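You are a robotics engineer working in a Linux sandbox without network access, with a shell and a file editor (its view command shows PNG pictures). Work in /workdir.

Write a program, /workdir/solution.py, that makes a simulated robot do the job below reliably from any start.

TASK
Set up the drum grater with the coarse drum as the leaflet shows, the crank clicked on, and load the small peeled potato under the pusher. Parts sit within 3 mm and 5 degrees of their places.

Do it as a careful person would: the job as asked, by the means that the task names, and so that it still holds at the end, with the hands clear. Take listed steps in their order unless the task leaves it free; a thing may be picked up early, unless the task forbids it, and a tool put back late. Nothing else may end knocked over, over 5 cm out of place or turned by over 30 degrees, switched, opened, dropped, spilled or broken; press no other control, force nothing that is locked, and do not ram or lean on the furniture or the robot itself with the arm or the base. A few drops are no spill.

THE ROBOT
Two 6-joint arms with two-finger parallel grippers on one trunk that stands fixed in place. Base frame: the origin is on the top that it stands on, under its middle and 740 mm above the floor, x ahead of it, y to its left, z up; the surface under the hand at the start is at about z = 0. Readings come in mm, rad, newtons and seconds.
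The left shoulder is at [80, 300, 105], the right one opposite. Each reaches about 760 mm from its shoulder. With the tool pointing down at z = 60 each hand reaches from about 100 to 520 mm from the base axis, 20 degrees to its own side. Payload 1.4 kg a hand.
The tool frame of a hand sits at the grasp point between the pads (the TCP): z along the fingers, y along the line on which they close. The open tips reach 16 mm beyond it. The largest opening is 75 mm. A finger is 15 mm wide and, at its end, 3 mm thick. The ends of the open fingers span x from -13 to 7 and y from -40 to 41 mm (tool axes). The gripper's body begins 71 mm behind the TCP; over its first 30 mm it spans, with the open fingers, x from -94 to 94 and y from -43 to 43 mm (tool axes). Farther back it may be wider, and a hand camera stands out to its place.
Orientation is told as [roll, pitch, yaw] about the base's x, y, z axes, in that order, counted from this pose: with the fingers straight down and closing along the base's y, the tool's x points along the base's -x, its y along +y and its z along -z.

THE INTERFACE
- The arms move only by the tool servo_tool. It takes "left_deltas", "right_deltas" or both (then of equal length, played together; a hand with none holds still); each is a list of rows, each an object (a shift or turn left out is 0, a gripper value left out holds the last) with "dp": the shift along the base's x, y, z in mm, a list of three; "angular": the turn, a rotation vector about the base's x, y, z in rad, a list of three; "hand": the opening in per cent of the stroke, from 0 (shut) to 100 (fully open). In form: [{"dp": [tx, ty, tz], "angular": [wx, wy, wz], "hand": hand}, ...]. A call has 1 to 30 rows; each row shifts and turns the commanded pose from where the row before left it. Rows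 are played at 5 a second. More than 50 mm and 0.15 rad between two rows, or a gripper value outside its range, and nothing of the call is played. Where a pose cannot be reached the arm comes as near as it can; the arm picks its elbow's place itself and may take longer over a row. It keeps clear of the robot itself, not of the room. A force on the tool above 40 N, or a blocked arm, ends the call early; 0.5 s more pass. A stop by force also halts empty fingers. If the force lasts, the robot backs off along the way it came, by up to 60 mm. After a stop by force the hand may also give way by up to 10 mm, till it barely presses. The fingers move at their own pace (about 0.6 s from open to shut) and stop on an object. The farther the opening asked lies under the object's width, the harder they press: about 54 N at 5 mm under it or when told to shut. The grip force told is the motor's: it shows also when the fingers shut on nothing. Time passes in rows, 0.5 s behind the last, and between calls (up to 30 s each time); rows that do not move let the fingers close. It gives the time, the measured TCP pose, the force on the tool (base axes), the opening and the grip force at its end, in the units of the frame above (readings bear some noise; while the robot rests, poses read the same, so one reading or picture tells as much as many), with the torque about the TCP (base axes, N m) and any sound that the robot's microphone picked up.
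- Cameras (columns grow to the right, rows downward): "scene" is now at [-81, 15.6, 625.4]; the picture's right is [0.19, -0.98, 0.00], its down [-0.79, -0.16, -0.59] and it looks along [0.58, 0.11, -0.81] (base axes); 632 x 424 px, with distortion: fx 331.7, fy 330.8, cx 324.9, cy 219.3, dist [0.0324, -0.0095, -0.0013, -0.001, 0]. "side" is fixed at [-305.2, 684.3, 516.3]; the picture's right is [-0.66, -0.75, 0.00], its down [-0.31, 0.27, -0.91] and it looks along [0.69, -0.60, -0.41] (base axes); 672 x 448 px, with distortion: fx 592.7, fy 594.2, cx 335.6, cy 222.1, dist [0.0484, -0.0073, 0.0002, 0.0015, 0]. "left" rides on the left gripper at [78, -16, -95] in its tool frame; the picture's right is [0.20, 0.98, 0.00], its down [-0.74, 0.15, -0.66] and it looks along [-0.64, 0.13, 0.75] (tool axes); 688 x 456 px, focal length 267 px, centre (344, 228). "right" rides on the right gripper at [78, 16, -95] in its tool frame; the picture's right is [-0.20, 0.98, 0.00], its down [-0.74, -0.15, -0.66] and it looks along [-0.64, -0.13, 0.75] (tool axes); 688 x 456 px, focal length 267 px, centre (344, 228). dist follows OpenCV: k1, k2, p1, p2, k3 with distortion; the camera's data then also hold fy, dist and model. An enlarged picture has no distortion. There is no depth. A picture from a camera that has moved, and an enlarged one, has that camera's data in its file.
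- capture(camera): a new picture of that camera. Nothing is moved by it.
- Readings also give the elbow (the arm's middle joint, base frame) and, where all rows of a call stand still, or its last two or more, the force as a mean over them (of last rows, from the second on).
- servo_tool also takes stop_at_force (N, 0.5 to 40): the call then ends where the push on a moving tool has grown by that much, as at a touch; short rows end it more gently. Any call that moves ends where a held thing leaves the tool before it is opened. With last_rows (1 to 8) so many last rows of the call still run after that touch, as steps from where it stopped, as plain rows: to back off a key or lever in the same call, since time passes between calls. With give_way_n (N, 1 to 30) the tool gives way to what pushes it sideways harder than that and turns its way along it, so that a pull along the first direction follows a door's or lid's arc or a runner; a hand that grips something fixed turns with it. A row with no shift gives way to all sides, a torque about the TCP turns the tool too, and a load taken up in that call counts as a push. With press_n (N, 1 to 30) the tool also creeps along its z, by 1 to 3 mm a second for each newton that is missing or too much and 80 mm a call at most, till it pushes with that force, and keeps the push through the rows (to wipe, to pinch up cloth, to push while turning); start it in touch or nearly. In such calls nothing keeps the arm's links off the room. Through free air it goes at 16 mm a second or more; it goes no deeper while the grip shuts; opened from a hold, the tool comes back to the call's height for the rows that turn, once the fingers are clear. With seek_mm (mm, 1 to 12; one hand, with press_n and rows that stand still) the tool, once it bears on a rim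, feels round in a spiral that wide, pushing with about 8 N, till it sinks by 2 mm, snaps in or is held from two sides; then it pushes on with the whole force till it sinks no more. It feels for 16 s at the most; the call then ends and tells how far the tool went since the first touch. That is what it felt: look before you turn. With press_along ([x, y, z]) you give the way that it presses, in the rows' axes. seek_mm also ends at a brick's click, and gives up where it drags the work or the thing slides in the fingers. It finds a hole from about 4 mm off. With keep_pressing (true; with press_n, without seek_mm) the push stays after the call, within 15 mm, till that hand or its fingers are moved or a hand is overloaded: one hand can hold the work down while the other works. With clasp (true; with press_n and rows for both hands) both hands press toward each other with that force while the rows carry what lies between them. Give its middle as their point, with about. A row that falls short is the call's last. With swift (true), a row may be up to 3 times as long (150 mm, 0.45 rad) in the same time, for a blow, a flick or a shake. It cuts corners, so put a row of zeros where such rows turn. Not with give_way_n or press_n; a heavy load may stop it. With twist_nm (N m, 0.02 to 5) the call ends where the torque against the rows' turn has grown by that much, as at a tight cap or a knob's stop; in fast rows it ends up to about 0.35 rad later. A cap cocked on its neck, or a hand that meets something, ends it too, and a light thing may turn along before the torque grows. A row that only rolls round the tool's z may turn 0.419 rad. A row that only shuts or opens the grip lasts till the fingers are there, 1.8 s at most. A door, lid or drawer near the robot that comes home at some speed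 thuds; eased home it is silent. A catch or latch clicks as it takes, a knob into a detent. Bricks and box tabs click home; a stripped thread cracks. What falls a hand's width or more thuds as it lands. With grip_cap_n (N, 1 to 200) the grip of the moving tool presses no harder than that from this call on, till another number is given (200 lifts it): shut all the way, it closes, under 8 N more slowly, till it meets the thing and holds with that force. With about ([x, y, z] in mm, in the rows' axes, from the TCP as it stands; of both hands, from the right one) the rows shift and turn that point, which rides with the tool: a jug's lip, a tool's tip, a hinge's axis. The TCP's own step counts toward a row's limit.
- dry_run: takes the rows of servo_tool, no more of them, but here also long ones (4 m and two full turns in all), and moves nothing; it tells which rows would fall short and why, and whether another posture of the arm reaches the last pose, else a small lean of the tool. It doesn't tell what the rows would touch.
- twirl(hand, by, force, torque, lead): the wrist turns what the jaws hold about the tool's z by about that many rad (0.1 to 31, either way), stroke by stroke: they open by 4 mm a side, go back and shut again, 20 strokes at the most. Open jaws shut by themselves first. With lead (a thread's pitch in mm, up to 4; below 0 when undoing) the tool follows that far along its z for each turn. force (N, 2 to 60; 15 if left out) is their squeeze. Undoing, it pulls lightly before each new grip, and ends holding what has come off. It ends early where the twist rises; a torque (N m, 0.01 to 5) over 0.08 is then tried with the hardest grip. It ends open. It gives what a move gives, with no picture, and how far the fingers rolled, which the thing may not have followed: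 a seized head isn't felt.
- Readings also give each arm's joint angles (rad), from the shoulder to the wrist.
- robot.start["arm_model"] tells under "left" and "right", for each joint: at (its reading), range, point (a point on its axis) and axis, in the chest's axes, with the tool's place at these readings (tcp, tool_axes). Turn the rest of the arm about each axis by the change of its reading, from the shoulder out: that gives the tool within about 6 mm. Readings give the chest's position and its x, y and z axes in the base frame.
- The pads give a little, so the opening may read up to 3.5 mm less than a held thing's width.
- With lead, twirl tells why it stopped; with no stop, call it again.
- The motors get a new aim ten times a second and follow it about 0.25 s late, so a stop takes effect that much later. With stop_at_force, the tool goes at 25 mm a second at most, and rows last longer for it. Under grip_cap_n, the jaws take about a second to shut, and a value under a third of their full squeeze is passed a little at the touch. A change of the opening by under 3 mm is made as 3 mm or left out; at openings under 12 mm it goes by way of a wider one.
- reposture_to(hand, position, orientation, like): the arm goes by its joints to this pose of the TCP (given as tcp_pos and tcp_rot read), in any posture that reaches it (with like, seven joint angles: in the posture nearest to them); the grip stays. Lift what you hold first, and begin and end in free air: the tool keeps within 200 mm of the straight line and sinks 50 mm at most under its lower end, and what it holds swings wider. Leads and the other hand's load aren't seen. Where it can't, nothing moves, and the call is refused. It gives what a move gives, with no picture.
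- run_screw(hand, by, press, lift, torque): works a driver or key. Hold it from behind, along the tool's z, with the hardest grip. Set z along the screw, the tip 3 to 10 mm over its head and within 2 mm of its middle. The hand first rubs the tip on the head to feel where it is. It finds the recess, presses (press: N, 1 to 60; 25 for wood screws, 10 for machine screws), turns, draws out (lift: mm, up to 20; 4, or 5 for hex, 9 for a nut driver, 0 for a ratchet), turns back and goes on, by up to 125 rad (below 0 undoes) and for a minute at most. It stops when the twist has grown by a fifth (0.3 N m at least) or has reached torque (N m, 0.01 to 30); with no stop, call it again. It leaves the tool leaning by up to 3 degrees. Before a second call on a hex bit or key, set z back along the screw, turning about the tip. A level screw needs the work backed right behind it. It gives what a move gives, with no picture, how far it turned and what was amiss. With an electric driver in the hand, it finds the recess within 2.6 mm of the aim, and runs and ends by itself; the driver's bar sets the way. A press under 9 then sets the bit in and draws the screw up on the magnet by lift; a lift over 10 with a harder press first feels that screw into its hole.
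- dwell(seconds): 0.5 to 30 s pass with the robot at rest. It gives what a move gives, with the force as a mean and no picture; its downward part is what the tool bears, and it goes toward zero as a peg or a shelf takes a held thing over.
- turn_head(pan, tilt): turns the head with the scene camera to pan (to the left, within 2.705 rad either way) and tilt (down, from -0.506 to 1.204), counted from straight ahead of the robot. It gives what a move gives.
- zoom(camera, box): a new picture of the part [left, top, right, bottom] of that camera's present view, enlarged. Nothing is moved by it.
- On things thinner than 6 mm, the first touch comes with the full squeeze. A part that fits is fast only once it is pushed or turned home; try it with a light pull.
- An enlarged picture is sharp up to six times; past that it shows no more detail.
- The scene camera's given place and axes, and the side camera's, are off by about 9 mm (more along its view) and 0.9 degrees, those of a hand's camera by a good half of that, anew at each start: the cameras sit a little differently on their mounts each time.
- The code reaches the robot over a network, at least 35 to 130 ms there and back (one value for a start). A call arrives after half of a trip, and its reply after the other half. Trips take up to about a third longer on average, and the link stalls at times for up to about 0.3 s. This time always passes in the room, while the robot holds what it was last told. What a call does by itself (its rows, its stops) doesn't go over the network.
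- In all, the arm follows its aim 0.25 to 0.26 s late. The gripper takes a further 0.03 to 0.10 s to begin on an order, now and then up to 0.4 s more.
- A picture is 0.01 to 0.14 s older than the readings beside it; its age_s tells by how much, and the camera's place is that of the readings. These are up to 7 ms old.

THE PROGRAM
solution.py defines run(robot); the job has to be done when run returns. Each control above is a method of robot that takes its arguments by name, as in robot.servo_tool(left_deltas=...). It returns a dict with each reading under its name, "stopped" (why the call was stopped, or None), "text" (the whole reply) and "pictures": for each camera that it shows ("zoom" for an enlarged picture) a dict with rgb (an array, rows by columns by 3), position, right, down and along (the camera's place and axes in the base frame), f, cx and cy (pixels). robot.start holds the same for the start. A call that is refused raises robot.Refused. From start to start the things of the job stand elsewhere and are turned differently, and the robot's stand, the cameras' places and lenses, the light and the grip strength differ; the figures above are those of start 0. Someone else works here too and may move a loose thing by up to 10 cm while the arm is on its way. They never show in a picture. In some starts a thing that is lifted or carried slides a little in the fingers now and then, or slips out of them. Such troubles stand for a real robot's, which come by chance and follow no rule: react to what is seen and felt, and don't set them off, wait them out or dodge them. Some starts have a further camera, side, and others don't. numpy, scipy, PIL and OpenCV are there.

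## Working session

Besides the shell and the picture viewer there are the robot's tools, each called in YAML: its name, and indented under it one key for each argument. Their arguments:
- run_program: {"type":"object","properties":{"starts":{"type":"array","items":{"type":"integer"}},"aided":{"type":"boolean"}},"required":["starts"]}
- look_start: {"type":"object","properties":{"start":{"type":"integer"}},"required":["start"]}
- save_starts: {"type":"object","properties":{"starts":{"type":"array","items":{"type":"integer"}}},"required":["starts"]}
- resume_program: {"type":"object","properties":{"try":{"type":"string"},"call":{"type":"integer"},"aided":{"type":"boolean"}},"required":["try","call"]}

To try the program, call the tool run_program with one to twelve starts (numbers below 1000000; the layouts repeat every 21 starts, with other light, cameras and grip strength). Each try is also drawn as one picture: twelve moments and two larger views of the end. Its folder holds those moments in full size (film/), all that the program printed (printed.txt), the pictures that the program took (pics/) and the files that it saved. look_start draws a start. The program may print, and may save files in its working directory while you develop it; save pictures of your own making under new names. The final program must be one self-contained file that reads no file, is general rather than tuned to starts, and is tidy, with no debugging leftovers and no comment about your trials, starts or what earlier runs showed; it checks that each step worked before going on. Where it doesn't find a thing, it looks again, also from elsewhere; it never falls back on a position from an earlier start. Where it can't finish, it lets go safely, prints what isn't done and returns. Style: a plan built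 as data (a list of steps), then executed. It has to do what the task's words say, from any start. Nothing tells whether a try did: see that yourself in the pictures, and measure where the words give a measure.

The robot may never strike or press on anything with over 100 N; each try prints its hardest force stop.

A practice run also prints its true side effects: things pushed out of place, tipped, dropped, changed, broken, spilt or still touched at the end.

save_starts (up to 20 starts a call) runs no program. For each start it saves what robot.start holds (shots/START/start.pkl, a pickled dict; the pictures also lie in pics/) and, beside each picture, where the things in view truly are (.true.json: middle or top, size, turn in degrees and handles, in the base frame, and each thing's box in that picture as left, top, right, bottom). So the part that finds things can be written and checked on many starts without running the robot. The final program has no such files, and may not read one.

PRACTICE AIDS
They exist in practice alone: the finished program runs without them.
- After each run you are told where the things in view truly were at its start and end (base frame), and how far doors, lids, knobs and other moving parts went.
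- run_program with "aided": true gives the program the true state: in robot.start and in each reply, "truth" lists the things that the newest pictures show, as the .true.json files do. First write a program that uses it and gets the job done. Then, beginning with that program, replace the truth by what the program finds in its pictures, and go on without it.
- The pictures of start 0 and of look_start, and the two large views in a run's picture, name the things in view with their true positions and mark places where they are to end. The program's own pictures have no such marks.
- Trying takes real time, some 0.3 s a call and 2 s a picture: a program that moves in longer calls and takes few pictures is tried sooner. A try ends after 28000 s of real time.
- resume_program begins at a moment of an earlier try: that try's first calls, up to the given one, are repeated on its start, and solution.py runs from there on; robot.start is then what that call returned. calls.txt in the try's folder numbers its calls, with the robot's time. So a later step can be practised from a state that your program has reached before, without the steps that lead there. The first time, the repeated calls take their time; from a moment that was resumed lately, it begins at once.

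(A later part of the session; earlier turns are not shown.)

```bash
cd /workdir; cat src/g_arm.py
```

```text
# ----------------------------------------------------------------------------
# Moving the arms
# ----------------------------------------------------------------------------

LOG = []  # DEV
STROKE = 75.0
STIFFNESS = np.array([80, 80, 80, 10, 10, 10]) * 1e3      # N mm per rad
DEAD_BAND = np.array([5.5, 15.5, 15, 16, 14, 10]) * 1e-3  # rad: how far a joint stops short of its aim
SCATTER = np.array([1.9, 2.8, 3.7, 3.4, 2.9, 2.4]) * 1e-3  # rad: how much that varies from move to move
BACKLASH = np.array([2.7, 0, 0, 0, 0, 0]) * 1e-3          # rad, to either side, where gravity does not take it up
LASTING_ERROR, PASSING_ERROR = 1.1 * DEG, 0.35 * DEG      # of a joint's reading
NO_WRENCH = np.zeros(6)
BACKING = 3.0                                             # N: how much harder than the push a backer pushes


class Trouble(Exception):
    """Something went wrong that another go may mend."""


def succeeds(action, *arguments):
    """Runs an action; a trouble in it is told, and ends only that action."""
    try:
        action(*arguments)
    except Exception as trouble:
        print('Trouble: %s.' % trouble)
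        return False
    return True


def wrench_at(hand, point, force, torque=(0, 0, 0)):
    """A force at a point and a torque, as a wrench about the tool."""
    return np.concatenate([force, np.cross(point - hand[:3, 3], force) + torque])


class Arm:
    """One arm: where it truly is, and the aims that bring its soft, sticky joints elsewhere."""

    def __init__(self, side, reply):
        self.side, self.held = side, None
        self.hand, self.links = Frame(side + ' hand'), Frame(side + ' arm')
        self.camera = Frame(side, camera_mount(side), parent=self.hand)
        self.aim = self.read = inverse(side, read_pose(reply, side))[0]
        self.heading, self.lash, self.shy = np.zeros(6), np.zeros(6), 0.0
        self.lag = np.column_stack([np.zeros(6), DEAD_BAND])
        self.lag_spread = np.tile(np.diag([0.004, 0.002]) ** 2, (6, 1, 1))
        self.errors = np.zeros(12)
        self.spread = np.diag(np.repeat([LASTING_ERROR, PASSING_ERROR], 6) ** 2)
        self.update(reply)

    @property
    def offset(self):
        return self.errors[:6] + self.errors[6:]

    @property
    def q(self):
        return self.read + self.offset + self.lash

    def update(self, reply):
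        read = inverse(self.side, read_pose(reply, self.side))[0]
        self.moved = read - self.read
        self.lash = np.clip(self.lash - self.moved, -BACKLASH, BACKLASH)
        self.lag_spread[:, 0, 0] += 0.003 ** 2 * np.linalg.norm(self.moved)
        keep = np.concatenate([np.ones(6), np.full(6, math.exp(-np.linalg.norm(self.moved) / 0.7))])
        self.errors = keep * self.errors
        self.spread = np.outer(keep, keep) * self.spread + np.diag((1 - keep ** 2) * PASSING_ERROR ** 2)
        self.read, self.opening = read, float(np.clip(reply[self.side + '_opening'], 0, STROKE))
        self.force = np.array(reply[self.side + '_ft_force'])
        self.place()

    def place(self):
        both = np.hstack([np.eye(6), np.eye(6)])
        self.root = np.linalg.cholesky(both @ self.spread @ both.T + np.eye(6) * (0.04 * DEG) ** 2)
        self.hand.local, self.hand.shape = forward(self.side, self.q), hand_shape(self.side, round(self.opening))
        self.hand.slack = jacobian(self.side, self.q) @ self.root
        self.links.shape = Balls(link_centres(self.side, self.q), LINK_RADII)

    def ghost(self, q, opening=None):
        """The hand and the links as they would stand in another posture."""
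        return [Frame('hand', forward(self.side, q), hand_shape(self.side, round(opening or self.opening))),
                Frame('arm', shape=Balls(link_centres(self.side, q), LINK_RADII))]

    def learn(self, u, covariance):
        """Takes in what a picture has told about the hand's pose, in units of its slack."""
        gain = self.spread @ np.vstack([np.eye(6), np.eye(6)]) @ np.linalg.inv(self.root).T
        self.errors = self.errors + gain @ u
        self.spread = self.spread - gain @ (np.eye(6) - covariance) @ gain.T
        self.place()

    def solve(self, T):
        q, room = inverse(self.side, T)
        if np.min(room) < 0:
            raise Trouble('the %s hand cannot reach there' % self.side)
        return q

    def load(self):
        """The wrench that bears what the hand holds."""
        if self.held is None:
            return NO_WRENCH
        return wrench_at(self.hand.T, self.held.centre, WEIGHTS[self.held.name] * Z)

    def rows(self, postures, wrench):
        """Rows that lead through the postures, aiming past the joints' friction."""
        wrench = wrench + self.load()
        last, aim, rows = self.q, forward(self.side, self.aim), []
        moving = np.ptp([last, *postures], axis=0) > 0.0012
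        self.heading, self.run = np.zeros(6), np.zeros(6)
        for q in postures:
            change, last = q - last, q
            heading = moving * np.where(np.abs(change) > 2e-4, np.sign(change), self.heading)
            self.run = np.where(heading == self.heading, self.run, 0) + np.abs(change)
            self.heading, self.bend = heading, jacobian(self.side, q).T @ wrench / STIFFNESS
            past = self.lag[:, 0] + np.where(heading, (self.lag[:, 1] + BACKLASH) * heading, -self.lash)
            self.aim = np.clip(q - self.offset + past + self.bend, Q_LOW, Q_HIGH)
            step = step_to(aim, forward(self.side, self.aim))
            count = int(max(np.linalg.norm(step[:3]) / 49, np.linalg.norm(step[3:]) / 0.147)) + 1
            rows += [{'dp': (step[:3] / count).tolist(), 'angular': (step[3:] / count).tolist()}] * count
            aim = forward(self.side, self.aim)
        return rows

    def adapt(self):
        """Learns each joint's sag and dead band from where a move through free air has left it."""
        for j, heading in enumerate(self.heading):
            h, spread = np.array([1, heading]), self.lag_spread[j]
            surprise = self.aim[j] - self.bend[j] - self.read[j] - h @ self.lag[j]
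            if surprise * heading > 0 or self.run[j] > 0.002 < self.moved[j] * heading or self.run[j] > 0.02:
                gain = spread @ h / (h @ spread @ h + SCATTER[j] ** 2)
                self.lag[j] += gain * surprise
                self.lag_spread[j] = spread - np.outer(gain, h @ spread) + np.eye(2) * 0.0003 ** 2

    def lose_aim(self):
        """After a stop, the aim lies about where the arm is."""
        self.aim, self.lag[:, 0] = self.read, 0
        self.lag_spread[:, 0, 0] += 0.01 ** 2

    def mended(self, T, point, weights):
        """A posture nearer to a pose by as few joints as will do, since each joint that moves adds scatter."""
        here = self.hand.T @ pose(point)
        J = jacobian(self.side, self.q)
        J[:3] += np.cross(J[3:].T, here[:3, 3] - self.hand.T[:3, 3]).T
        J, miss, choices = weights @ J, weights @ step_to(here, T @ pose(point)), []
        for used in itertools.product((0, 1), repeat=6):
            change = np.linalg.lstsq(J * used, miss, rcond=None)[0]
            scatter = 0.5 * ((J * used * SCATTER) ** 2).sum()
            choices.append((((J @ change - miss) ** 2).sum() + scatter + 300 * change @ change, used, change))
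        return self.q + min(choices, key=lambda choice: choice[:2])[2]

    def along_joints(self, goal, pace=1.0):
        """Postures on the straight way in joint space, slow at both ends."""
        poses = forward(self.side, np.linspace(self.q, goal, 9))
        mm, rad = 8 * np.max([gap(A, B) for A, B in zip(poses, poses[1:])], 0)
        count = int(1.5 * max(mm / 40, rad / 0.12) / pace) + 2
        t = np.arange(1, count + 1) / count
        return self.q + (3 * t ** 2 - 2 * t ** 3)[:, None] * (goal - self.q)

    def along_line(self, T, stride=8.0, partly=False):
        """Postures on the straight way to a pose of the hand; if partly, only as far as the arm reaches."""
        step = step_to(self.hand.T, T)
        count = int(max(np.linalg.norm(step[:3]) / stride, np.linalg.norm(step[3:]) * 180 / stride)) + 1
        poses = np.array([nudged(self.hand.T, step * k / count) for k in range(1, count + 1)])
        if partly:
            q, room = inverse(self.side, poses)
            return [self.q, *q[np.cumprod(room > -0.01) > 0]]
        return self.solve(poses)


class Body:
    """Both arms, and the calls that move them."""

    def __init__(self, robot):
        self.robot, self.clicks = robot, 0
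        self.arms = {side: Arm(side, robot.start) for side in SIDE}

    def note(self, reply):
        for arm in self.arms.values():
            arm.update(reply)
        self.clicks += bool(re.search(r'heard.*(snap|click)', reply['text']))
        return reply

    def play(self, paths, wrenches=None):
        """Plays postures for one arm or both; with wrenches the arms are taken to be in touch."""
        rows = {arm: arm.rows(path, (wrenches or {}).get(arm, NO_WRENCH)) for arm, path in paths.items()}
        count = max(map(len, rows.values()))
        for first in range(0, count, 30):
            reply = self.note(self.robot.servo_tool(**{
                arm.side + '_deltas': (own + [{}] * (count - len(own)))[first:first + 30]
                for arm, own in rows.items()}))
            cut = re.search(r'.*(stopped|out of reach|short by).*', reply['text'])
            if cut or reply['stopped']:
                for arm in rows:
                    arm.lose_aim()
                    arm.shy += 12 * ("robot's body" in reply['text'])
                raise Trouble('a move ended early: %s' % (reply['stopped'] or cut.group(0)))
        for arm in paths if wrenches is None else ():
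            arm.adapt()

    def line(self, arm, T, stride=8.0, partly=False):
        self.play({arm: arm.along_line(T, stride, partly)})

    def settle(self, arm, T, point=(0, 0, 0), way=(0, 0, 0)):
        """Goes to a pose, and mends it till a point of the hand's frame lies right, above all across a way.

        Gives how far off the hand stays.
        """
        weights = np.diag([1, 1, 1, 45, 45, 45.0])
        weights[:3, :3] -= 0.65 * np.outer(way, way)
        if gap(arm.hand.T, T)[0] > 5:
            self.line(arm, T, 5)
        offs = []
        for count in range(7):
            q = arm.mended(T, point, weights)
            offs.append(np.linalg.norm(weights @ step_to(arm.hand.T @ pose(point), T @ pose(point))))
            LOG.append('(%.1f' % offs[-1] + (' F%.0f)' % np.linalg.norm(arm.force) if offs[-1] > 2 else ')'))  # DEV
            is_blocked = count >= 2 and min(offs[-3:]) > 2 and np.ptp(offs[-3:]) < 0.8
            if count == 6 or offs[-1] < 0.55 or is_blocked or np.abs(q - arm.q).max() < 0.0012:
                break
            self.play({arm: [q]})
        return offs[-1]

    def advance(self, arm, goal, way, lead, limit, blend, backer=None):
        """Feels its way along a line toward a pose, pushing harder while it sticks; gives how far short it ends.

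        lead is the point of the hand's frame that pushes, limit(distance) the hardest push at a
        distance from the goal, and blend(distance) how much of its drift off the line is mended.
        A backer is an arm that bears on the work from the other side and pushes back.
        """
        force, stuck, rubbing, stand, clicks = 0.0, 0, 0.0, backer and backer.q, self.clicks
        while stuck < 2 and self.clicks == clicks:
            tip = apply(arm.hand.T, lead)
            left = way @ (apply(goal, lead) - tip)
            if left < 0.4:
                break
            stride = min(left + 0.5, 3.0 if force or left < 10 or blend(left) == 1 else 6)
            drift = step_to(arm.hand.T @ pose(lead), shifted(goal, -left * way) @ pose(lead))
            T = shifted(nudged(arm.hand.T @ pose(lead), blend(left) * drift), stride * way) @ pose(-lead)
            paths, wrenches = {arm: arm.along_line(T, 3)}, {arm: wrench_at(T, apply(T, lead), force * way)}
            if backer:
                paths[backer] = [stand]
                wrenches[backer] = wrench_at(backer.hand.T, apply(T, lead), -(force + BACKING) * way)
            self.play(paths, wrenches)
            moved, felt = way @ (apply(arm.hand.T, lead) - tip), -arm.force @ way
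            LOG.append('%.1f/%.0f/%.0f' % (left, force, felt) + ('/%.0f' % (backer.force @ way) if backer else ''))  # DEV
            is_enough = max(force, felt - rubbing) >= limit(left)
            stuck = stuck + 1 if moved < 0.25 * stride and is_enough else 0
            if moved > 0.7 * stride and not force:
                rubbing = np.clip(felt, 0, 2)
            if moved < 0.4 * stride and not is_enough:
                force += max(1.0, 0.3 * force)
            elif moved > 1.1 * stride:
                force = max(0.0, 0.6 * force - 0.5)
            force = min(force, limit(left))
        return way @ (apply(goal, lead) - apply(arm.hand.T, lead))

    def drag(self, arm, poses, wrench, free, most):
        """Leads a thing that drags through poses, pulling along the free axes as much as it lags."""
        wrench = wrench.copy()
        for T in poses:
            self.play({arm: arm.along_line(T, 6)}, {arm: wrench})
            J = jacobian(arm.side, arm.q)
            give = (J / STIFFNESS @ J.T)[np.ix_(free, free)]
            lag = step_to(arm.hand.T, T)[free]
            wrench[free] = np.clip(wrench[free] + 0.5 * np.linalg.solve(give, lag), -most, most)
            LOG.append(str(np.round(lag * [1, 1, 57][:len(lag)])) + str(np.round(wrench[free])))  # DEV

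    def relax(self, *arms):
        """Takes the tension out of arms that are in touch."""
        for _ in range(1 + any(np.linalg.norm(arm.force) > 7 for arm in arms)):
            self.play({arm: [arm.q, arm.q] for arm in arms}, {})

    def fingers(self, arms, opening, force=200):
        rows = [{'hand': float(np.clip(100 * opening / STROKE, 0, 100))}, {}, {}]
        self.note(self.robot.servo_tool(**{arm.side + '_deltas': rows for arm in arms}, grip_cap_n=force))
```

```bash
cd /workdir; cat src/h_sight.py
```

```text
# ----------------------------------------------------------------------------
# Finding things and keeping track of them
# ----------------------------------------------------------------------------

HEAD_AIM = {'pan': -0.1, 'tilt': 0.95}
CELL = 100.0
CELLS = [at(x, y) for x in np.arange(50, 651, CELL) for y in np.arange(-600, 601, CELL)]
FLAT = ('board', 'leaflet', 'base')
TOPS = {'board': 10.0, 'base': 14.5}
PARTS = ('fine drum', 'housing', 'bowl', 'drum', 'pusher', 'potato', 'crank', 'pin')
LOOK_ALIKE = {'housing': turn(math.pi * Z), 'pusher': turn(math.pi / 2 * Z)}
# A thing's telling colour, the least of it that shows (square mm), and the least support for a find.
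SIGNS = {'board': ('wood', 9000, 0.3), 'leaflet': ('black', 300, 0.3), 'base': ('green', 4500, 0.4),
         'drum': ('red', 300, 0.4), 'fine drum': ('yellow', 300, 0.4), 'pusher': ('green', 1200, 0.4),
         'potato': ('potato', 300, 0.4), 'crank': ('green', 250, 0.4), 'pin': ('red', 80, 0.4),
         'housing': ('cream', 3000, 0.35), 'bowl': ('steel', 3000, 0.4)}


def root_of(covariance):
    values, vectors = np.linalg.eigh(covariance)
    return vectors * np.sqrt(np.where(values > 1e-10, values, 0))


def widened(S, more):
    return root_of(S @ S.T + more @ more.T)


def loosened(thing, more, about=None):
    """A thing's slack and more, with turns about a point of its parent's frame; turns that don't show are left out."""
    more = more.copy()
    if about is not None:
        more[:3] += np.cross(more[3:].T, thing.local[:3, 3] - about).T
    S = widened(thing.slack, more)
    if thing.name in ROUND:
        axis = thing.local[:3, :3] @ ROUND[thing.name]
        S[3:] -= (np.eye(3) if thing.name == 'potato' else np.outer(axis, axis)) @ S[3:]
    return S


def loosen(thing, more, about=None):
    thing.slack = loosened(thing, more, about)


def reseat(thing, memory=0.0, along=0.5):
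    """Draws what is believed of a seated part back into its seat's play, keeping a share of the rest."""
    seat, T = SEATS[thing.name], in_line(thing)
    if thing.name == 'bowl':
        thing.local, thing.slack = pose(at(*thing.local[:2, 3], seat.local[2, 3])), level_slack(1.5, 0)
        return
    thing.local, thing.slack = nudged(T, memory * step_to(T, thing.local)), memory * thing.slack
    way, fresh = np.abs(seat.way), math.sqrt(1 - memory ** 2)
    loosen(thing, slack(along * way + fresh * seat.play * (1 - way), fresh * 1.2 + way * along * (thing.name == 'crank')))


def age(thing, along=0.5):
    """Lets a thing have shifted a little since it was last seen."""
    if on_seat(thing):
        reseat(thing, 0.5, along)
    else:
        loosen(thing, level_slack(0.7, 0.4) if thing.name in FLAT else slack((0.5, 0.5, 0.3), 0.5))


def astray(thing):
    """The slack for a thing that is not just where it was: slid in the fingers, along its seat, or on the table."""
    if on_seat(thing):
        return loosened(thing, slack(1.5 + 5 * np.abs(SEATS[thing.name].way), 4))
    if thing.parent:
        return loosened(thing, slack((8, 2, 8), (5, 14, 5)), at())
    return loosened(thing, level_slack(10, 7) if thing.name in FLAT else slack((11, 11, 6), (5, 5, 13)))


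def stitch(whole, tiles, size):
    """One picture, size times as large, from enlarged tiles of different brightness."""
    wanted = cv2.resize(whole.rgb, None, fx=size, fy=size).astype(np.float32)
    total, weight = np.zeros_like(wanted), np.full(wanted.shape[:2], 1e-6, np.float32)
    middle = size * (whole.middle + 0.5)
    for tile in tiles:
        k, rgb = size * whole.f / tile['f'], np.asarray(tile['rgb'], np.float32)
        M = np.column_stack([k * np.eye(2), middle - 0.5 - k * (np.array([tile['cx'], tile['cy']]) - 0.5)])
        fade = np.minimum(cv2.distanceTransform(np.pad(np.ones(rgb.shape[:2], np.uint8), 1), cv2.DIST_C, 3), 40)
        fade = cv2.warpAffine(fade[1:-1, 1:-1] - 1, M, weight.shape[::-1])
        rgb = cv2.warpAffine(rgb, M, weight.shape[::-1])
        a, b = wanted[fade > 0][::37, 1], rgb[fade > 0][::37, 1]
        plain = (np.maximum(a, b) < 240) & (np.minimum(a, b) > 30)
        total += rgb * fade[..., None] * (np.median(a[plain] / b[plain]) if plain.any() else 1)
        weight += fade
    return {'rgb': np.clip(total / weight[..., None], 0, 255).astype(np.uint8), 'f': size * whole.f, 'cx': middle[0], 'cy': middle[1]}


class Sight:
    """What is known of where things are, and the looks that keep it true."""

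    def __init__(self, body):
        self.body, self.robot, self.arms = body, body.robot, list(body.arms.values())
        self.things, self.head, self.whole, self.view, self.cradles = [], Frame('scene'), {}, None, {}
        self.plates = [Frame(side + ' plate', pose(column(side) * [1, 1, 0]), SHAPES['plate']) for side in SIDE]
        for arm in self.arms:
            self.whole[arm.camera] = View(arm.camera, self.robot.capture(camera=arm.side)['pictures'][arm.side])
            arm.camera.slack = slack((5.5, 3, 5.5), 0.35)

    def get(self, name):
        return next((thing for thing in self.things if thing.name == name), None)

    def __getitem__(self, name):
        if not self.get(name):
            raise Trouble('the %s is not to be seen' % name)
        return self.get(name)

    def scenery(self):
        return [*self.things, *self.plates, *(f for arm in self.arms for f in (arm.hand, arm.links))]

    def level(self, spot):
        """The height of the table, board or base under a spot."""
        return max([TOPS[t.name] for t in self.things
                    if t.name in TOPS and t.shape.height_over(apply(inv(t.T), [at(*spot[:2], 5)]))[0] < 0], default=0.0)

    def note_cradle(self, thing):
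        """A part that lies as it was laid out has its cradle under it."""
        rise = thing.T[2, 0]
        if thing.name in CRADLES and self.level(thing.centre) and (0.2 < rise < 0.5 or thing.name == 'drum' and rise < 0.1):
            self.cradles[thing.name] = Frame('cradle', pose(thing.T[:3, 3] * (1, 1, 0), rot(yaw_of(thing.T) * Z)),
                                             CRADLES[thing.name])

    def panorama(self):
        """The whole table, sharp, from the head."""
        if self.head not in self.whole:
            self.body.note(self.robot.turn_head(**HEAD_AIM))
        picture = self.robot.capture(camera='scene')['pictures']['scene']
        if self.head not in self.whole:
            self.head.local, self.head.slack = camera_pose(picture), slack(9, 0.9)
        whole = self.whole[self.head] = View(self.head, picture)
        tile = whole.size // 3 + (10, 7)
        corners = [(whole.size - tile) * (i, j) // 2 for j in range(3) for i in range(3)]
        tiles = [self.robot.zoom(camera='scene', box=[*c.tolist(), *(c + tile).tolist()]) for c in corners]
        return View(self.head, stitch(whole, [t['pictures']['zoom'] for t in tiles], 3), whole.white)

    def guesses(self, thing, view, ups, cells):
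        """The poses in which a thing's lines best match the view, the best first."""
        colour, area, _ = SIGNS[thing.name]
        shape, found = thing.shape, []
        carried = [t for t in self.things if thing in t.lineage()]
        unclaimed = cv2.integral(view.colours[COLOURS.index(colour)] * self.unclaimed(view, colour))
        for cell in cells:
            spot = cell if thing.name in FLAT else cell + self.level(cell) * Z
            middle = spot + shape.half.min() * Z
            scale = view.f / np.linalg.norm(middle - view.camera.T[:3, 3])
            pixel, reach = view.project(middle), (shape.radius + 0.4 * CELL) * scale
            (x0, y0), (x1, y1) = np.clip([pixel - reach, pixel + reach], 0, view.size).astype(int)
            if unclaimed[y1, x1] - unclaimed[y0, x1] - unclaimed[y1, x0] + unclaimed[y0, x0] < area * scale ** 2:
                continue
            shrink = int(np.clip(shape.radius * scale / 16, 2, 6))
            maps = view.search_maps(shrink)
            reach = np.ceil(np.abs(view.project(middle + 0.55 * CELL * np.array([X + Y, X - Y])) - pixel).max(0) / shrink)
            reach = reach.astype(int)
            for up in ups:
                for yaw in self.headings(thing, up):
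                    thing.local = resting(shape, up, spot, yaw)
                    trace = Trace(view, thing, carried, 110)
                    if len(trace) > 20:
                        index, layers, offsets, weights = template(trace, shrink)
                        score = match_template(maps, layers, (trace.pixels[index] + offsets + 0.5) / shrink - 0.5,
                                               weights, -reach, 2 * reach + 1)
                        best = np.unravel_index(score.argmax(), score.shape)
                        there = pixel + shrink * (best[::-1] - reach)
                        rise = 0 if thing.name in FLAT else self.level(view.on_level(there, middle[2])) - spot[2]
                        place = view.on_level(there, middle[2] + rise)
                        found.append((score[best], shifted(thing.local, place - middle)))
        return [T for _, T in sorted(found, key=lambda item: -item[0])]

    @staticmethod
    def headings(thing, up):
        if thing.name == 'leaflet':
            return np.arange(-12, 13, 4) * DEG
        if thing.name == 'board':
            return np.arange(0, 180, 6) * DEG
        if thing.name == 'potato' or abs(up @ ROUND.get(thing.name, at())) > 0.9:
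            return [0.0]
        return np.arange(0, 360, 8 if thing.name == 'base' else 12) * DEG

    def unclaimed(self, view, colour):
        """Where in the view a colour is not that of a thing already found."""
        free = np.ones(view.size[::-1], np.float32)
        for thing in self.things:
            for solid in thing.shape.solids:
                if COLOURS[solid.colour] == colour != 'cream' or thing.name == 'leaflet' and colour != 'cream':
                    outline = cv2.convexHull(view.project(apply(thing.T, solid.corners)).astype(np.int32))
                    cv2.fillConvexPoly(free, outline, 0)
        return free

    def overlap(self, thing):
        """How deep a thing lies in the others."""
        points = apply(thing.T, np.vstack([thing.shape.skin(20), *(s.centre for s in thing.shape.solids)]))
        others = [o for o in self.scenery() + [TRUNK] if o is not thing and o.name != 'board']
        if thing.name in FLAT:
            return max([2 * thing.shape.half[1] - 30 - np.linalg.norm(o.centre - thing.centre)
                        for o in self.things if o.name == thing.name], default=0)
        return -min(o.shape.height_over(apply(inv(o.T), points)).min() for o in others)

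    def search(self, thing, view):
        """Looks all over the view for a thing, and adds it to those known."""
        name, needed, before = thing.name, SIGNS[thing.name][2], thing.local
        cells = [c for c in CELLS if name == 'leaflet' or c[0] < 600]
        best = needed, None
        for ups in RESTS[name]:
            tried = []
            for T in self.guesses(thing, view, ups, cells):
                thing.local = T
                if any(gap(T, U)[0] < 15 and gap(T, U)[1] < 0.35 for U in tried) or self.overlap(thing) > 14:
                    continue
                tried.append(T)
                play = level_slack(10, 5) if name in FLAT else slack((6, 6, 2), (6, 6, 7))
                fit = Fit({thing: play, self.head: self.head.slack * (name in FLAT)}, self.scenery())
                if fit.lock(view, thing, best[0]) and self.overlap(thing) < 8:
                    trace = Trace(view, thing, self.scenery())
                    score = fit.support[view, thing] * min(1, 0.2 + len(trace) / trace.unhidden)
                    best = max(best, (score, thing.local), key=lambda find: find[0])
                fit.set(0 * fit.u)
                if len(tried) == 8:
                    break
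            if best[0] > needed + 0.2:
                break
        thing.local = before if best[1] is None else best[1]
        if best[1] is not None:
            thing.slack = level_slack(12, 2) if name in FLAT else slack(4, 3)
            self.things.append(thing)
        return best[1] is not None

    def keep(self, fit):
        """Stores what a fit has told of each frame."""
        covariance = np.linalg.inv(fit.information)
        for f, (_, S, part) in fit.free.items():
            f.slack = root_of(S @ covariance[part, part] @ S.T)
        for arm in self.arms:
            if arm.hand in fit.free:
                part = fit.free[arm.hand][2]
                arm.learn(fit.u[part], covariance[part, part])

    def calibrate(self, view):
        """Finds where the head's camera truly sits, from the arms' plates and the flat things."""
        flat = [t for t in self.things if t.name in FLAT]
        fit = Fit({self.head: self.head.slack, **{t: t.slack for t in flat},
                   **{p: level_slack(0.5, 0.2) for p in self.plates}}, self.scenery())
        for thing in flat + self.plates:
            fit.lock(view, thing, 0.25)
        fit.finish()
        self.keep(fit)

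    def survey(self):
        """Finds again, in a new panorama, all that has been lost or moved; gives the parts not found."""
        self.view = None
        view = self.view = self.panorama()
        for thing in sorted(self.things, key=lambda t: len(t.lineage())):
            if thing in self.things and thing.name != 'leaflet' and not self.confirm(thing, view):
                if thing.name not in FLAT:
                    self.forget(thing)
                else:
                    self.things.remove(thing)
                    if not self.search(thing, view):
                        self.things.append(thing)
        for name in FLAT + PARTS:
            if name == PARTS[0] and np.abs(self.head.slack).max() > 5:
                self.calibrate(view)
            for _ in range(sum(t.name == name for t in self.things), 1 + (name in FLAT[:2])):
                if not self.is_seated(name, view) and not self.search(Frame(name, shape=SHAPES[name]), view):
                    break
        for thing in self.things:
            if thing.name in PARTS and not thing.parent:
                self.ground(thing)
        view.maps.clear()
        return [name for name in ('base',) + PARTS if not self.get(name)]

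    def ground(self, thing):
        """Moves a loose part along the head's line of sight, on which it is least well known, till it rests on something."""
        points, sight = apply(thing.T, thing.shape.corners), self.head.T[:3, 3] - thing.centre
        height = min(points[:, 2].min(), *(t.shape.height_over(apply(inv(t.T), points)).min()
                                           for t in self.things if t.name in TOPS))
        thing.local = shifted(thing.local, -np.clip(height, -5, 4) * sight / sight[2])

    def confirm(self, thing, view):
        """Whether a thing is about where it is taken to be, or too much hidden to tell."""
        trace = Trace(view, thing, self.scenery())
        if on_seat(thing) and thing.name == 'potato':
            return self.hopper_is_loaded(view)
        if len(trace) < 0.4 * trace.unhidden and not on_seat(thing) or any(arm.held is thing for arm in self.arms):
            return True
        before, is_loose = thing.T, not on_seat(thing) and thing.name not in FLAT
        if on_seat(thing):
            age(thing, 1.5)
        elif not is_loose:
            loosen(thing, level_slack(2, 1.5))
        fit = Fit({thing: slack((3, 3, 0.5), (1, 1, 3)) if is_loose else thing.slack}, self.scenery())
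        fit.lock(view, thing, SIGNS[thing.name][2])
        if not is_loose:
            self.keep(fit)
        elif gap(before, thing.T)[0] < 3:
            thing.local = before
        else:
            thing.slack = slack(4, 3)
        LOG.append('%s%d' % (thing.name[:3], 100 * fit.support.get((view, thing), 0)))  # DEV
        return bool(fit.pairs)

    def is_seated(self, name, view):
        """Whether a lost part is on its way into its seat; if so, it is known again."""
        seat = SEATS.get(name)
        parent = seat and self.get(seat.on)
        if not parent or parent.name != 'base' and not on_seat(parent):
            return False
        thing, finds = Frame(name, seat.local, SHAPES[name], parent), []
        if name == 'potato':
            finds = [(1, thing.local, thing.slack)] * self.hopper_is_loaded(view)
        else:
            turns = [turn(a * DEG * X) for a in range(-48, 97, 16)] if name == 'crank' else [np.eye(4)]
            for short, T in itertools.product(np.arange(-16 * (name == 'pusher'), seat.touch - 3, 12), turns):
                thing.local, thing.slack = shifted(seat.local @ T, -short * seat.way), np.zeros((6, 6))
                reseat(thing, 0, 5)
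                fit = Fit({thing: thing.slack}, self.scenery())
                if fit.lock(view, thing, SIGNS[name][2]):
                    self.keep(fit)
                    finds.append((fit.support[view, thing], thing.local, thing.slack))
        if finds:
            _, thing.local, thing.slack = max(finds, key=lambda find: find[0])
            self.things.append(thing)
            LOG.append('seated %s %.2f' % (name, _))  # DEV
        return bool(finds)

    def hopper_is_loaded(self, view):
        """Whether the potato shows in the hopper, or holds the pusher up."""
        pusher = self.get('pusher')
        if pusher and on_seat(pusher):
            return bool(miss(pusher)[0] > -10)
        mouth = apply(self['housing'].T, [at(x, y, 156) for x in range(-22, 23, 2) for y in range(-20, 21, 2)])
        share = sample(view.colours[COLOURS.index('potato')], view.project(mouth)).mean()
        LOG.append('hopper %.2f' % share)  # DEV
        return bool(share > 0.08)

    def forget(self, thing):
        self.things = [t for t in self.things if thing not in t.lineage()]

    def is_bare(self, spot, radius):
        """Whether the last panorama shows nothing but table or board round a spot."""
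        pixels = self.view.project(np.vstack([circle(spot, r, Z, 90) for r in np.arange(4, radius, 2.0)]))
        slope = np.hypot(*(sample(s, pixels) for s in self.view.slopes)).max(-1)
        return self.view.inside(pixels).all() and (slope > 6).mean() < 0.004

    def close_up(self, camera, things):
        """An enlarged picture of as much of the things as a camera sees, or None."""
        whole, margin = self.whole[camera], 9 if camera is self.head else 28
        pixels = np.vstack([Trace(whole, thing, self.scenery(), 120).pixels for thing in things])
        if len(pixels) < 16:
            return None
        low, high = pixels.min(0) - margin, pixels.max(0) + margin
        size = np.clip(((high - low) / whole.size).max(), 1 / 6, 1) * whole.size
        corner = np.clip((low + high - size) / 2, 0, whole.size - size)
        box = np.concatenate([corner, corner + size]).astype(int).tolist()
        return View(camera, self.robot.zoom(camera=camera.name, box=box)['pictures']['zoom'], whole.white)

    def look(self, things, cameras, around=(), wide=False):
        """Takes pictures of things and mends all poses by them; things around them help where they show."""
        views = [self.close_up(c, [*things, *around] if wide and c is not self.head else things) for c in cameras]
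        views = [view for view in views if view]
        frames = dict.fromkeys(f for thing in [*things, *around, *cameras] for f in thing.lineage())
        for f in frames:
            if f.shape in SHAPES.values():
                age(f)
        slacks = {f: f.slack for f in frames}
        wider = {**slacks, **{f: astray(f) for f in (*things, *(t.lineage()[-1] for t in things if on_seat(t)))}}
        fit, wanted = match([slacks, wider], self.scenery(), views, things, around)
        self.keep(fit)
        for thing in things:
            if any(t is thing for _, t in wanted) and not any(t is thing for _, t in fit.pairs):
                raise Trouble('the %s is not where it was' % thing.name)
        return fit

    def calibrate_hands(self):
        """Finds where the hands' cameras truly sit, from the fingers at a few openings."""
        fits = {arm: Fit({arm.camera: arm.camera.slack}, []) for arm in self.arms}
        for opening in (STROKE, 40, 12):
            self.body.fingers(self.arms, opening)
            for arm, fit in fits.items():
                fingers = Frame('fingers', shape=Shape(*finger_solids(round(arm.opening, 1))), parent=arm.hand)
                fit.lock(self.close_up(arm.camera, [fingers]), fingers)
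        for fit in fits.values():
            fit.finish()
            self.keep(fit)

    def turns_out_otherwise(self, thing, fit):
        """Whether the pictures of a look fit a thing better the other way round; if so, it is turned."""
        views = [view for view, seen in fit.pairs if seen is thing]
        if thing.name not in LOOK_ALIKE or not views:
            return False
        start, results = thing.local, []
        for change in (np.eye(4), LOOK_ALIKE[thing.name]):
            thing.local = start @ change
            trial = Fit({thing: slack(2, 1.5)}, self.scenery())
            _, support = trial.polish([(view, thing) for view in views], trial.u, trial.information, (3, 1.6, 1))
            results.append((np.mean(list(support.values())), thing.local))
        better = results[1][0] > results[0][0] + 0.025
        thing.local = results[1][1] if better else start
        return better
```

```bash
cd /workdir; cat src/i_grasp.py; cat src/dev_log.py src/dev_run.py src/dev_r2.py
```

```text
# ----------------------------------------------------------------------------
# Choosing how to hold a part
# ----------------------------------------------------------------------------

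def round_pinches(point, axis, width, depths, step=30):
    return [(point, T[:3, :3] @ np.roll(axis, 1), width, depths) for T in spins(axis, step, 180)]


# Where a part can be pinched: the point, the line of closing, the width, and how far toward the tips it lies.
PINCHES = {
    'base': [(at(45, 0, 66), X, 49.4, (-4,)), (at(45, 0, 66), Y, 47.4, (-4,))],
    'bowl': [(at(48, 0, 36), unit((1, 0, -0.14)), 2, (0,))],
    'housing': [(at(z=z), across, width, (-4, 3)) for z in (110, 125, 140) for across, width in ((X, 58), (Y, 54))]
    + [(at(x, 0, 62), Y, 63.4, (0,)) for x in (-22, 0, 22)],
    'pin': [(at(9), Y, 18, (4, 7, 9.5)), (at(6), Y, 18, (9.5,)), (at(52), Y, 7.1, (9.5,)), (at(60), Y, 7.1, (9.5,))],
    'drum': [(at(4), Y, 59, (1, 5)), (at(45), Y, 52.6, (3,))],
    'crank': round_pinches(KNOB, X, 21.8, (5, 9), 15),
    'potato': [(at(), Y, 42.5, (6,))],
    'pusher': round_pinches(at(z=69), Z, 29.6, (0, 4), 15)
    + [(at(z=26), X, 49.2, (2,)), (at(z=26), Y, 45.4, (2,))],
}
# The directions that may point up when a part is set down.
STEADY = {'bowl': [Z], 'housing': [Z, X], 'pin': [Z], 'drum': [X], 'crank': [Y, -Y], 'potato': [Z],
          'pusher': [Z]}
SPARE = {'bowl': 26, 'base': 26, 'pin': 20, 'crank': 14}    # how much wider than the part the fingers open
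# Where the fingertips push a part home, and their opening.
PUSHES = {'pin': (at(), 0), 'drum': (at(), 49), 'crank': (at(24), 0), 'housing': (at(z=156), 47), 'pusher': (at(z=74), 0)}
LIFT, STAND_OFF = 45.0, 18.0
HANDOVER, REGRASP = 3.0, 14.0    # what it costs to pass a part to the other hand, and to set it down on the way
# A hand's pose in a part's frame, with how far behind it the hand is well clear of the part.
Grip = collections.namedtuple('Grip', 'local point width opening back cost')


def hand_gap(side, opening, G, shape):
    """How clear a hand at G stays of a shape."""
    points = np.concatenate(hand_skin(side, opening))
    return min(shape.height_over(apply(G, points), 12).min(),
               hand_shape(side, opening).height_over(apply(inv(G), shape.skin(6)), 12).min())


@functools.lru_cache(maxsize=None)
def grips(name, side):
    """The ways in which a hand can close on a part, as poses in the part's frame."""
    shape, found = SHAPES[name], []
    for point, across, width, depths in PINCHES[name]:
        opening, first = int(min(STROKE, width + SPARE.get(name, 20))), unit(np.cross(across, (0.6, 0.8, 0) if across[2] ** 2 > 0.5 else Z))
        for T, sign, depth in itertools.product(spins(across, 360 if name == 'potato' else 10), (1, -1), depths):
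            G = frame(point, T[:3, :3] @ first, sign * across) @ pose(at(1.5 - 0.3 * depth, 0, -depth))
            if hand_gap(side, int(width + 3), G, shape) > -0.6 and all(
                    hand_gap(side, opening, G @ pose(-back * Z), shape) > 4 for back in (-3, 20, 40)):
                x, y, z = apply(inv(G), shape.skin(6)).T
                nearest = (z + np.maximum(0, -x - 4))[(x < 20) & (np.abs(y) < opening / 2 + 20)].min()
                found.append(Grip(G, point, width, opening, max(48, 34 - nearest), 0.1 * max(depth, 0)))
    return found


@functools.lru_cache(maxsize=None)
def pushes(name, side):
    """The ways in which the fingertips can bear on a part to push it home."""
    (point, opening), seat = PUSHES[name], SEATS[name]
    way, found = seat.way @ seat.local[:3, :3], []
    straight = frame(at(), way, Y)
    rolls = spins(Z, {'crank': 15, 'housing': 90, 'pusher': 15}.get(name, 360))
    corners = Shape(*finger_solids(opening)).corners
    for roll, ahead, aside in itertools.product(rolls, range(-30, 61, 10), range(-45, 46, 15) if opening == 0 else [0]):
        G = straight @ roll @ turn(-ahead * DEG * Y) @ turn(aside * DEG * X)
        placed = apply(G, corners)
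        leading = placed[placed @ way > (placed @ way).max() - 0.5]
        G = shifted(G, point - (leading.min(0) + leading.max(0)) / 2)
        if all(hand_gap(side, opening, shifted(G, -back * way), SHAPES[name]) > 0.6 * back for back in (2, 8)):
            found.append(Grip(G, point, opening, opening, 40, 5 * (1 - G[:3, 2] @ way)))
    return found


def prospects(arm, name, ways, poses, travel, obstacles, strict=1.0):
    """The cost of each way to hold a part at each of its poses, where it also has to travel straight."""
    batch = 4000 // len(ways) + 1
    if len(poses) > batch:
        return np.vstack([prospects(arm, name, ways, poses[k:k + batch], travel, obstacles, strict)
                          for k in range(0, len(poses), batch)])
    H = poses[:, None] @ np.array([way.local for way in ways])
    stops = np.array([H, H @ np.array([pose(-way.back * Z) for way in ways]), shifted(H, travel)])
    q, room = inverse(arm.side, stops)
    room = room.min(0)
    lever = poses[:, None, :3, :3] @ np.array([SHAPES[name].centre - way.point for way in ways])[..., None]
    twist = WEIGHTS[name] * np.abs((np.cross(lever[..., 0], Z) * H[..., :3, 1]).sum(-1))
    cost = np.where(room > 0.07 * strict, 0.15 / np.maximum(room, 0.01) + twist / 40, np.inf)
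    cost += np.array([way.cost for way in ways])
    others = [o for o in obstacles if o.name != arm.side + ' plate']
    for opening, width in {(way.opening, way.width) for way in ways}:
        alike = np.array([(way.opening, way.width) == (opening, width) for way in ways])
        fingers, rest = hand_skin(arm.side, int(opening))
        fingers, shut = fingers + Z, finger_skin(int(width)) + Z
        for k, points, least in ((0, rest, 6), (0, fingers, 1.5), (0, shut, 1.5), (0, None, 8), (1, rest, 6),
                                 (1, fingers, 3), (1, None, 8), (2, rest, 6), (2, None, 8)):
            open_ = np.isfinite(cost) & alike
            if not open_.any():
                break
            if points is None:
                links = link_centres(arm.side, q[k][open_])
                own = own_clearance(apply(stops[k][open_], np.vstack([fingers[::4], rest[::2]])), links) - arm.shy
                clear = np.minimum(clearance(links[:, 1:], others, arm.shy + BERTH, LINK_RADII[1:]), own - 8)
            else:
                clear = clearance(apply(stops[k][open_], points), obstacles, arm.shy)
            tight = 1 / np.maximum(clear, 0.1)
            price = 0.8 * max(least, 3) * tight + (points is rest and not k) * (13 * tight) ** 2
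            cost[open_] += np.where(clear > least * strict, price, np.inf)
    return cost


def goals(name, parent_pose):
    """The poses at which a part may be let go on its seat, their costs, and the way back from them."""
    seat = SEATS[name]
    way = parent_pose[:3, :3] @ seat.way
    T = shifted(parent_pose @ seat.local, -seat.short * way)
    back = -(seat.clear - seat.short + STAND_OFF) * way
    if name == 'crank':
        angles = np.arange(-110, 111, 10) * DEG
        return np.array([T @ turn(a * X) for a in angles]), np.abs(angles), back
    return variants(name, T), np.zeros(len(variants(name, T))), back


def rest_poses(name, spots):
    """The poses in which a part can be set down at these spots, each with some of its variants."""
    return np.array([variants(name, resting(SHAPES[name], up, spot, yaw * DEG))[::3] for spot in spots
                     for up in STEADY[name] for yaw in range(0, 360, 360 if name in ('bowl', 'potato') else 20)])


class Itinerary:
    """How a part can get to its seat: in one hand, from hand to hand, or set down on the way.

    obstacles holds what each arm has to keep clear of, and spots() gives the free places on the table.
    """

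    def __init__(self, thing, parent_pose, obstacles, spots, strict):
        self.thing, self.name, self.obstacles, self.spots, self.strict = thing, thing.name, obstacles, spots, strict
        self.goals, self.other = goals(thing.name, parent_pose), dict(itertools.permutations(obstacles))
        self.ways = {arm: grips(thing.name, arm.side) for arm in obstacles}
        self.last = {arm: self.direct(arm, self.ways[arm], strict) for arm in obstacles}

    def costs(self, arm, ways, poses):
        return prospects(arm, self.name, ways, poses, LIFT * Z, self.obstacles[arm], self.strict)

    def direct(self, arm, ways, strict):
        """The cost of seating the part from each grip; more where the hand's camera would not see the seat."""
        (ends, extra, back), seat = self.goals, SEATS[self.name]
        cameras = np.array([way.local for way in ways]) @ camera_mount(arm.side)
        x, y, z = apply(inv(cameras), [seat.lead + 20 * seat.way @ seat.local[:3, :3]])[:, 0].T
        cost = prospects(arm, self.name, ways, ends, back, self.obstacles[arm], strict) + extra[:, None]
        return cost.min(0) + 3 * ((np.abs(x) > 1.15 * z) | (np.abs(y) > 0.75 * z))

    def offers(self):
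        """For each arm, postures in which it can hold a part out, and their costs."""
        turns, found = Rotation.random(450, random_state=1).as_matrix(), {}
        poses = np.array([pose(spot, R) for spot in itertools.product((230, 310, 390), (-130, 0, 130), (210, 310))
                          for R in turns])
        for arm, obstacles in self.obstacles.items():
            q, room = inverse(arm.side, poses)
            cost = 0.15 / np.maximum(room, 0.01) + poses[:, 2, 3] / 300
            best = np.argsort(cost)[:700]
            best = best[(room[best] > 0.2) & (Space(arm, obstacles).clearance(q[best]) > 36)]
            found[arm] = q[best], cost[best]
        return found

    def takes(self, taker, grip):
        """The grips that a hand can add to the other's, and their costs from there on."""
        turns, last, found = variants(self.name, np.eye(4)), self.last[taker], []
        giver = hand_shape(OTHER[taker.side], grip.opening)
        turns = turns[::len(turns) // 13 + 1]
        for k in np.argsort(last)[:min(50, np.isfinite(last).sum())]:
            way = self.ways[taker][k]
            points = np.vstack([*hand_skin(taker.side, way.opening), finger_skin(way.opening)[::2]])
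            poses = inv(grip.local) @ turns @ way.local
            poses = np.array([poses, poses @ pose(-25 * Z), shifted(poses, 25 * Z)])
            apart = giver.height_over(apply(poses, points).reshape(-1, 3), 30).reshape(3, len(turns), -1).min((0, 2))
            found += [(last[k] + 30 / mm, way._replace(local=T @ way.local, point=apply(T, way.point)))
                      for T, mm in zip(turns, apart) if mm > 9]
        return sorted(found, key=lambda take: take[0])[:120]

    def handover(self, giver, grip):
        """The cost of passing the part on from this grip, the giver's posture for it, and the taker's grip."""
        taker, best = self.other[giver], (np.inf, None, None)
        takes = self.takes(taker, grip)
        if not takes or not len(self.offers[giver][0]):
            return best
        postures, price = self.offers[giver]
        poses = forward(giver.side, postures) @ inv(grip.local)
        room = inverse(taker.side, poses[:, None] @ np.array([way.local for _, way in takes]))[1]
        sums = HANDOVER + price[:, None] + [cost for cost, _ in takes]
        rough = np.where(room > 0.15, sums + 0.15 / np.maximum(room, 0.01), np.inf)
        for i in np.argsort(rough.min(1))[:40]:
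            k = rough[i].argmin()
            if rough[i, k] + 1.5 >= best[0]:
                break
            there = [t for t in self.obstacles[taker] if t not in (giver.hand, giver.links)]
            there += giver.ghost(postures[i], grip.width)
            if clearance(apply(poses[i], self.thing.shape.skin(14)), there[:-2], 0) > 30:
                cost = sums[i, k] + prospects(taker, self.name, [takes[k][1]], poses[i, None], at(), there)[0, 0]
                best = min(best, (cost, postures[i], takes[k][1]), key=lambda choice: choice[0])
        return best

    def rests(self):
        """Poses in which the part can be set down, and the cost from each on, with one more such stop at most."""
        rests, onward = rest_poses(self.name, self.spots()), self.last
        between = {arm: self.costs(arm, ways, rests.reshape(-1, 4, 4)).reshape(*rests.shape[:2], -1)
                   for arm, ways in self.ways.items()}
        for _ in range(2):
            after = np.min([(cost + onward[arm]).min((1, 2)) for arm, cost in between.items()], 0) + REGRASP
            onward = {arm: np.minimum(self.last[arm], (cost + after[:, None, None]).min((0, 1)))
                      for arm, cost in between.items()}
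        return rests.reshape(-1, 4, 4), np.repeat(after, rests.shape[1])

    def by_table(self, arm, ways):
        """The cost of going on by the table from each grip, and the pose at which the part is set down."""
        poses, after = self.rests
        cost = self.costs(arm, ways, poses) + after[:, None]
        return cost.min(0), poses[cost.argmin(0)]

    def first_grip(self):
        """The cost of the best way, its first arm and grip, and the part's pose turned to suit that grip."""
        starts = variants(self.name, self.thing.T)
        first = {arm: self.costs(arm, ways, starts) for arm, ways in self.ways.items()}
        onward = {arm: last.copy() for arm, last in self.last.items()}

        def least(arm):
            return (first[arm] + onward[arm]).min()

        for arm in first:
            for k in np.argsort(first[arm].min(0))[:24]:
                if first[arm][:, k].min() + HANDOVER + 4 + self.last[self.other[arm]].min() < min(map(least, first)):
                    onward[arm][k] = min(onward[arm][k], self.handover(arm, self.ways[arm][k])[0])
        if min(map(least, first)) > 2 * REGRASP:
            onward = {arm: np.minimum(onward[arm], self.by_table(arm, self.ways[arm])[0]) for arm in first}
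        arm = min(first, key=least)
        start, k = np.unravel_index((first[arm] + onward[arm]).argmin(), first[arm].shape)
        LOG.append(np.round((first[arm].min(), first[arm][start, k], onward[arm][k], self.last[arm][k]), 1))  # DEV
        return least(arm), arm, self.ways[arm][k], starts[start]

    def next_leg(self, arm, grip):
        """The cost of the best way on for a held part, its kind, and the giver's posture and taker's grip or the pose."""
        best = self.direct(arm, [grip], 0.3)[0], 'seat'
        if best[0] > HANDOVER + 4 + self.last[self.other[arm]].min():
            cost, *meeting = self.handover(arm, grip)
            best = min(best, (cost, 'pass', *meeting), key=lambda leg: leg[0])
        if best[0] > 2 * REGRASP:
            costs, poses = self.by_table(arm, [grip])
            best = min(best, (costs[0], 'rest', poses[0]), key=lambda leg: leg[0])
        LOG.append('%s %.1f' % best[1::-1])  # DEV
        return best
import time, traceback, pickle
class Talk:
    def __init__(s,robot): s.r=robot; s.start=robot.start; s.Refused=robot.Refused; s.n=0; s.truth={t['name']:t for t in robot.start.get('truth',[])}; s.t=0
    def __getattr__(s,name):
        def f(**k):
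            r=getattr(s.r,name)(**k); s.n+=1; s.t=r.get('time_s',s.t)
            odd=[l for l in r['text'].split('\n') if l and not l.startswith(('time_s','left_','right_','chest','head pan','truth')) and 'joints allow' not in l]
            if odd and name not in('capture','zoom'): LOG.append('<<%d %s>>'%(s.n,' | '.join(odd)[:300]))
            for t in r.get('truth',[]): s.truth[t['name']]=t
            return r
        return f
FILE=open('log.txt','w'); T0=time.time(); TALK=[None]; DEPTH=[0]; COUNT=[0]; LAST=[None]
def flush():
    if LOG: FILE.write('  '*DEPTH[0]+'. '+' '.join(map(str,LOG))+'\n'); LOG.clear(); FILE.flush()
def say(*a):
    flush(); FILE.write('  '*DEPTH[0]+'[%d %.0fs %.0fr] '%(TALK[0].n,TALK[0].t,time.time()-T0)+' '.join(map(str,a))+'\n'); FILE.flush()
def brief(x):
    if isinstance(x,Arm): return x.side
    if isinstance(x,Frame): return x.name
    if isinstance(x,Grip): return 'grip(%s w%d back%d)'%(np.round(x.point),x.width,x.back)
    if isinstance(x,(str,int,float)): return str(x)
    return ''
def traced(cls,name):
    f=getattr(cls,name)
    def g(self,*a,**k):
        say(name,*map(brief,a)); DEPTH[0]+=1
        try: return f(self,*a,**k)
        except Trouble as e:
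            if not hasattr(e,'told'): say('TROUBLE',e)
            e.told=1; raise
        except Exception as e:
            if not hasattr(e,'told'): say('CRASH',traceback.format_exc())
            e.told=1; raise
        finally: flush(); DEPTH[0]-=1
    setattr(cls,name,g)
for n in 'take_stock pick put_down set_aside withdraw hand_over insert bear_on push set_base fit push_home let_go slide_on_crank click_crank hang_crank'.split():
    if hasattr(Job,n): traced(Job,n)
def draw(view,things,scenery,tag):
    im=np.clip(view.rgb,0,255).astype(np.uint8)[...,::-1].copy()
    for t,ok in things:
        for p in Trace(view,t,scenery,260).pixels: cv2.circle(im,tuple(np.rint(p*16).astype(int).tolist()),10,(255,0,255) if ok else (0,255,255),-1,cv2.LINE_AA,4)
    cv2.imwrite('v%03d_%s.jpg'%(COUNT[0],tag),im,[cv2.IMWRITE_JPEG_QUALITY,88])
_match=match
def match(slacks,scenery,views,things,around):
    frames=list(slacks[0])
    allf=list(dict.fromkeys([g for f in [*frames,*scenery] for g in f.lineage()])); ix=allf.index
    def sh(f):
        if f.shape is None: return None
        if isinstance(f.shape,Balls): return ('balls',f.shape.centres,f.shape.radii)
        if f.name.endswith('hand'): return ('hand',f.name.split()[0],round(2*np.abs(f.shape.solids[5].corners[:,1]).min()))
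        return ('shape',[k for k,v in SHAPES.items() if v is f.shape][0])
    pickle.dump(dict(frames=[(f.name,f.local,f.slack,ix(f.parent) if f.parent else None,sh(f)) for f in allf],free=[{ix(f):S for f,S in c.items()} for c in slacks],scenery=list(map(ix,scenery)),
        things=list(map(ix,things)),around=list(map(ix,around)),truth=dict(TALK[0].truth),
        views=[(ix(v.camera),v.f,v.middle+0.5,v.white,cv2.imencode('.jpg',v.rgb,[cv2.IMWRITE_JPEG_QUALITY,97,cv2.IMWRITE_JPEG_SAMPLING_FACTOR,cv2.IMWRITE_JPEG_SAMPLING_FACTOR_444])[1]) for v in views]),open('look%03d.pkl'%COUNT[0],'wb'))
    r=_match(slacks,scenery,views,things,around); LAST[0]=r[0]; return r
def dump(self):
    pickle.dump(dict(call=TALK[0].n,things=[(t.name,t.T,t.parent and t.parent.name) for t in self.things],arms={a.side:(a.q,a.opening,a.camera.T,a.offset) for a in self.arms},head=self.head.T,head_slack=self.head.slack,cradles={k:v.T for k,v in self.cradles.items()}),open('state%03d.pkl'%COUNT[0],'wb'))
_look=Sight.look
def look(self,things,cameras,around=(),wide=False):
    COUNT[0]+=1; before={f:f.T for f in [*things,*cameras]}
    views=[]; cu=self.close_up
    def close_up(c,t):
        v=cu(c,t)
        if v: views.append(v)
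        return v
    self.close_up=close_up
    err=None
    try: fit=_look(self,things,cameras,around,wide)
    except Trouble as e: err=e; fit=LAST[0]
    finally: del self.close_up
    out=[]
    for v in views:
        draw(v,[(t,(v,t) in fit.pairs) for t in [*things,*around]],self.scenery(),v.camera.name)
        out.append(v.camera.name[0]+':'+','.join('%s%d'%(t.name[:3],100*s) for (w,t),s in fit.support.items() if w is v))
    c=cameras[-1]
    moved=['%s %.1f/%.1f'%(t.name[:3],np.linalg.norm(apply(inv(before[c])@before[t],t.shape.centre)-apply(inv(c.T)@t.T,t.shape.centre)),gap(inv(before[c])@before[t],inv(c.T)@t.T)[1]/DEG) for t in things[:2]]
    say('look',COUNT[0],*out,'|',*moved)
    dump(self)
    if err: raise err
    return fit
Sight.look=look
_survey=Sight.survey
def survey(self):
    r=_survey(self); COUNT[0]+=1; draw(self.view,[(t,1) for t in self.things],self.scenery(),'survey'); dump(self)
    say('survey',COUNT[0],'missing',r,*['%s%s'%(t.name[:3],('<%.1f %.1f>'%miss(t)) if on_seat(t) else str(np.round(t.centre).astype(int).tolist()).replace(' ','')) for t in self.things if t.name not in FLAT[:2]])
    return r
Sight.survey=survey
def restore(job,path):
    st=pickle.load(open(path,'rb')); S=job.sight
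    S.view=S.panorama(); S.head.local=st['head']; S.head.slack=st.get('head_slack',slack(1.5,0.15))
    S.things=[Frame(n,T,SHAPES[n]) for n,T,p in st['things']]
    for t,(n,T,p) in zip(S.things,st['things']):
        if p: t.attach(S[p],T)
        loosen(t,level_slack(1,0.5) if n in FLAT else slack(1,1))
    for n,T in st.get('cradles',{}).items(): S.cradles[n]=Frame('cradle',T,CRADLES[n])
    job.__dict__.update(st.get('job',{}))
_run=run
def run(robot):
    TALK[0]=robot=Talk(robot)
    try: _run(robot)
    except Exception:
        say(traceback.format_exc()); print(traceback.format_exc()[-600:])
    import resource; say('end','MB',resource.getrusage(0).ru_maxrss//1024,'cpu',round(time.process_time()))
def snap(job,*cams):
    for c in cams: job.body.robot.capture(camera=c)
def run(robot):
    TALK[0]=robot=Talk(robot)
    try:
        job=Job(robot); job.unfold()
        say('mounts')
        restore(job,'/workdir/runs/020_start0/state052.pkl'); S=job.sight
        say([(t.name,t.parent and t.parent.name, np.round(miss(t),2) if t.parent else '') for t in S.things])
        arm=job.fetch('crank'); drum=S['drum']; crank=S['crank']
        backer=job.bear_on(drum,['left']); say('travel',job.push(backer,drum,3))
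        job.insert(arm,backer)
        say('heard',job.body.heard)
        job.body.play({arm:[arm.q],backer:[backer.q]},{backer:wrench_at(backer.hand.T,drum.centre,3*drum.T[:3,0])})
        job.check_hold(arm,S['housing']); say('crank',np.round(step_to(SEATS['crank'].local,inv(S['housing'].T)@crank.T)*[1,1,1,57,57,57],1))
        job.let_go(arm,S['housing'])
        for k in range(2):
            job.body.robot.zoom(camera='scene',box=[270,130,420,230]); snap(job,'right'); job.body.robot.dwell(seconds=2)
        job.stop_pushing(backer,drum)
        job.park(arm,backer)
        job.body.robot.zoom(camera='scene',box=[270,130,420,230])
    except Exception:
        say(traceback.format_exc()); print(traceback.format_exc()[-600:])
    say('end')
```

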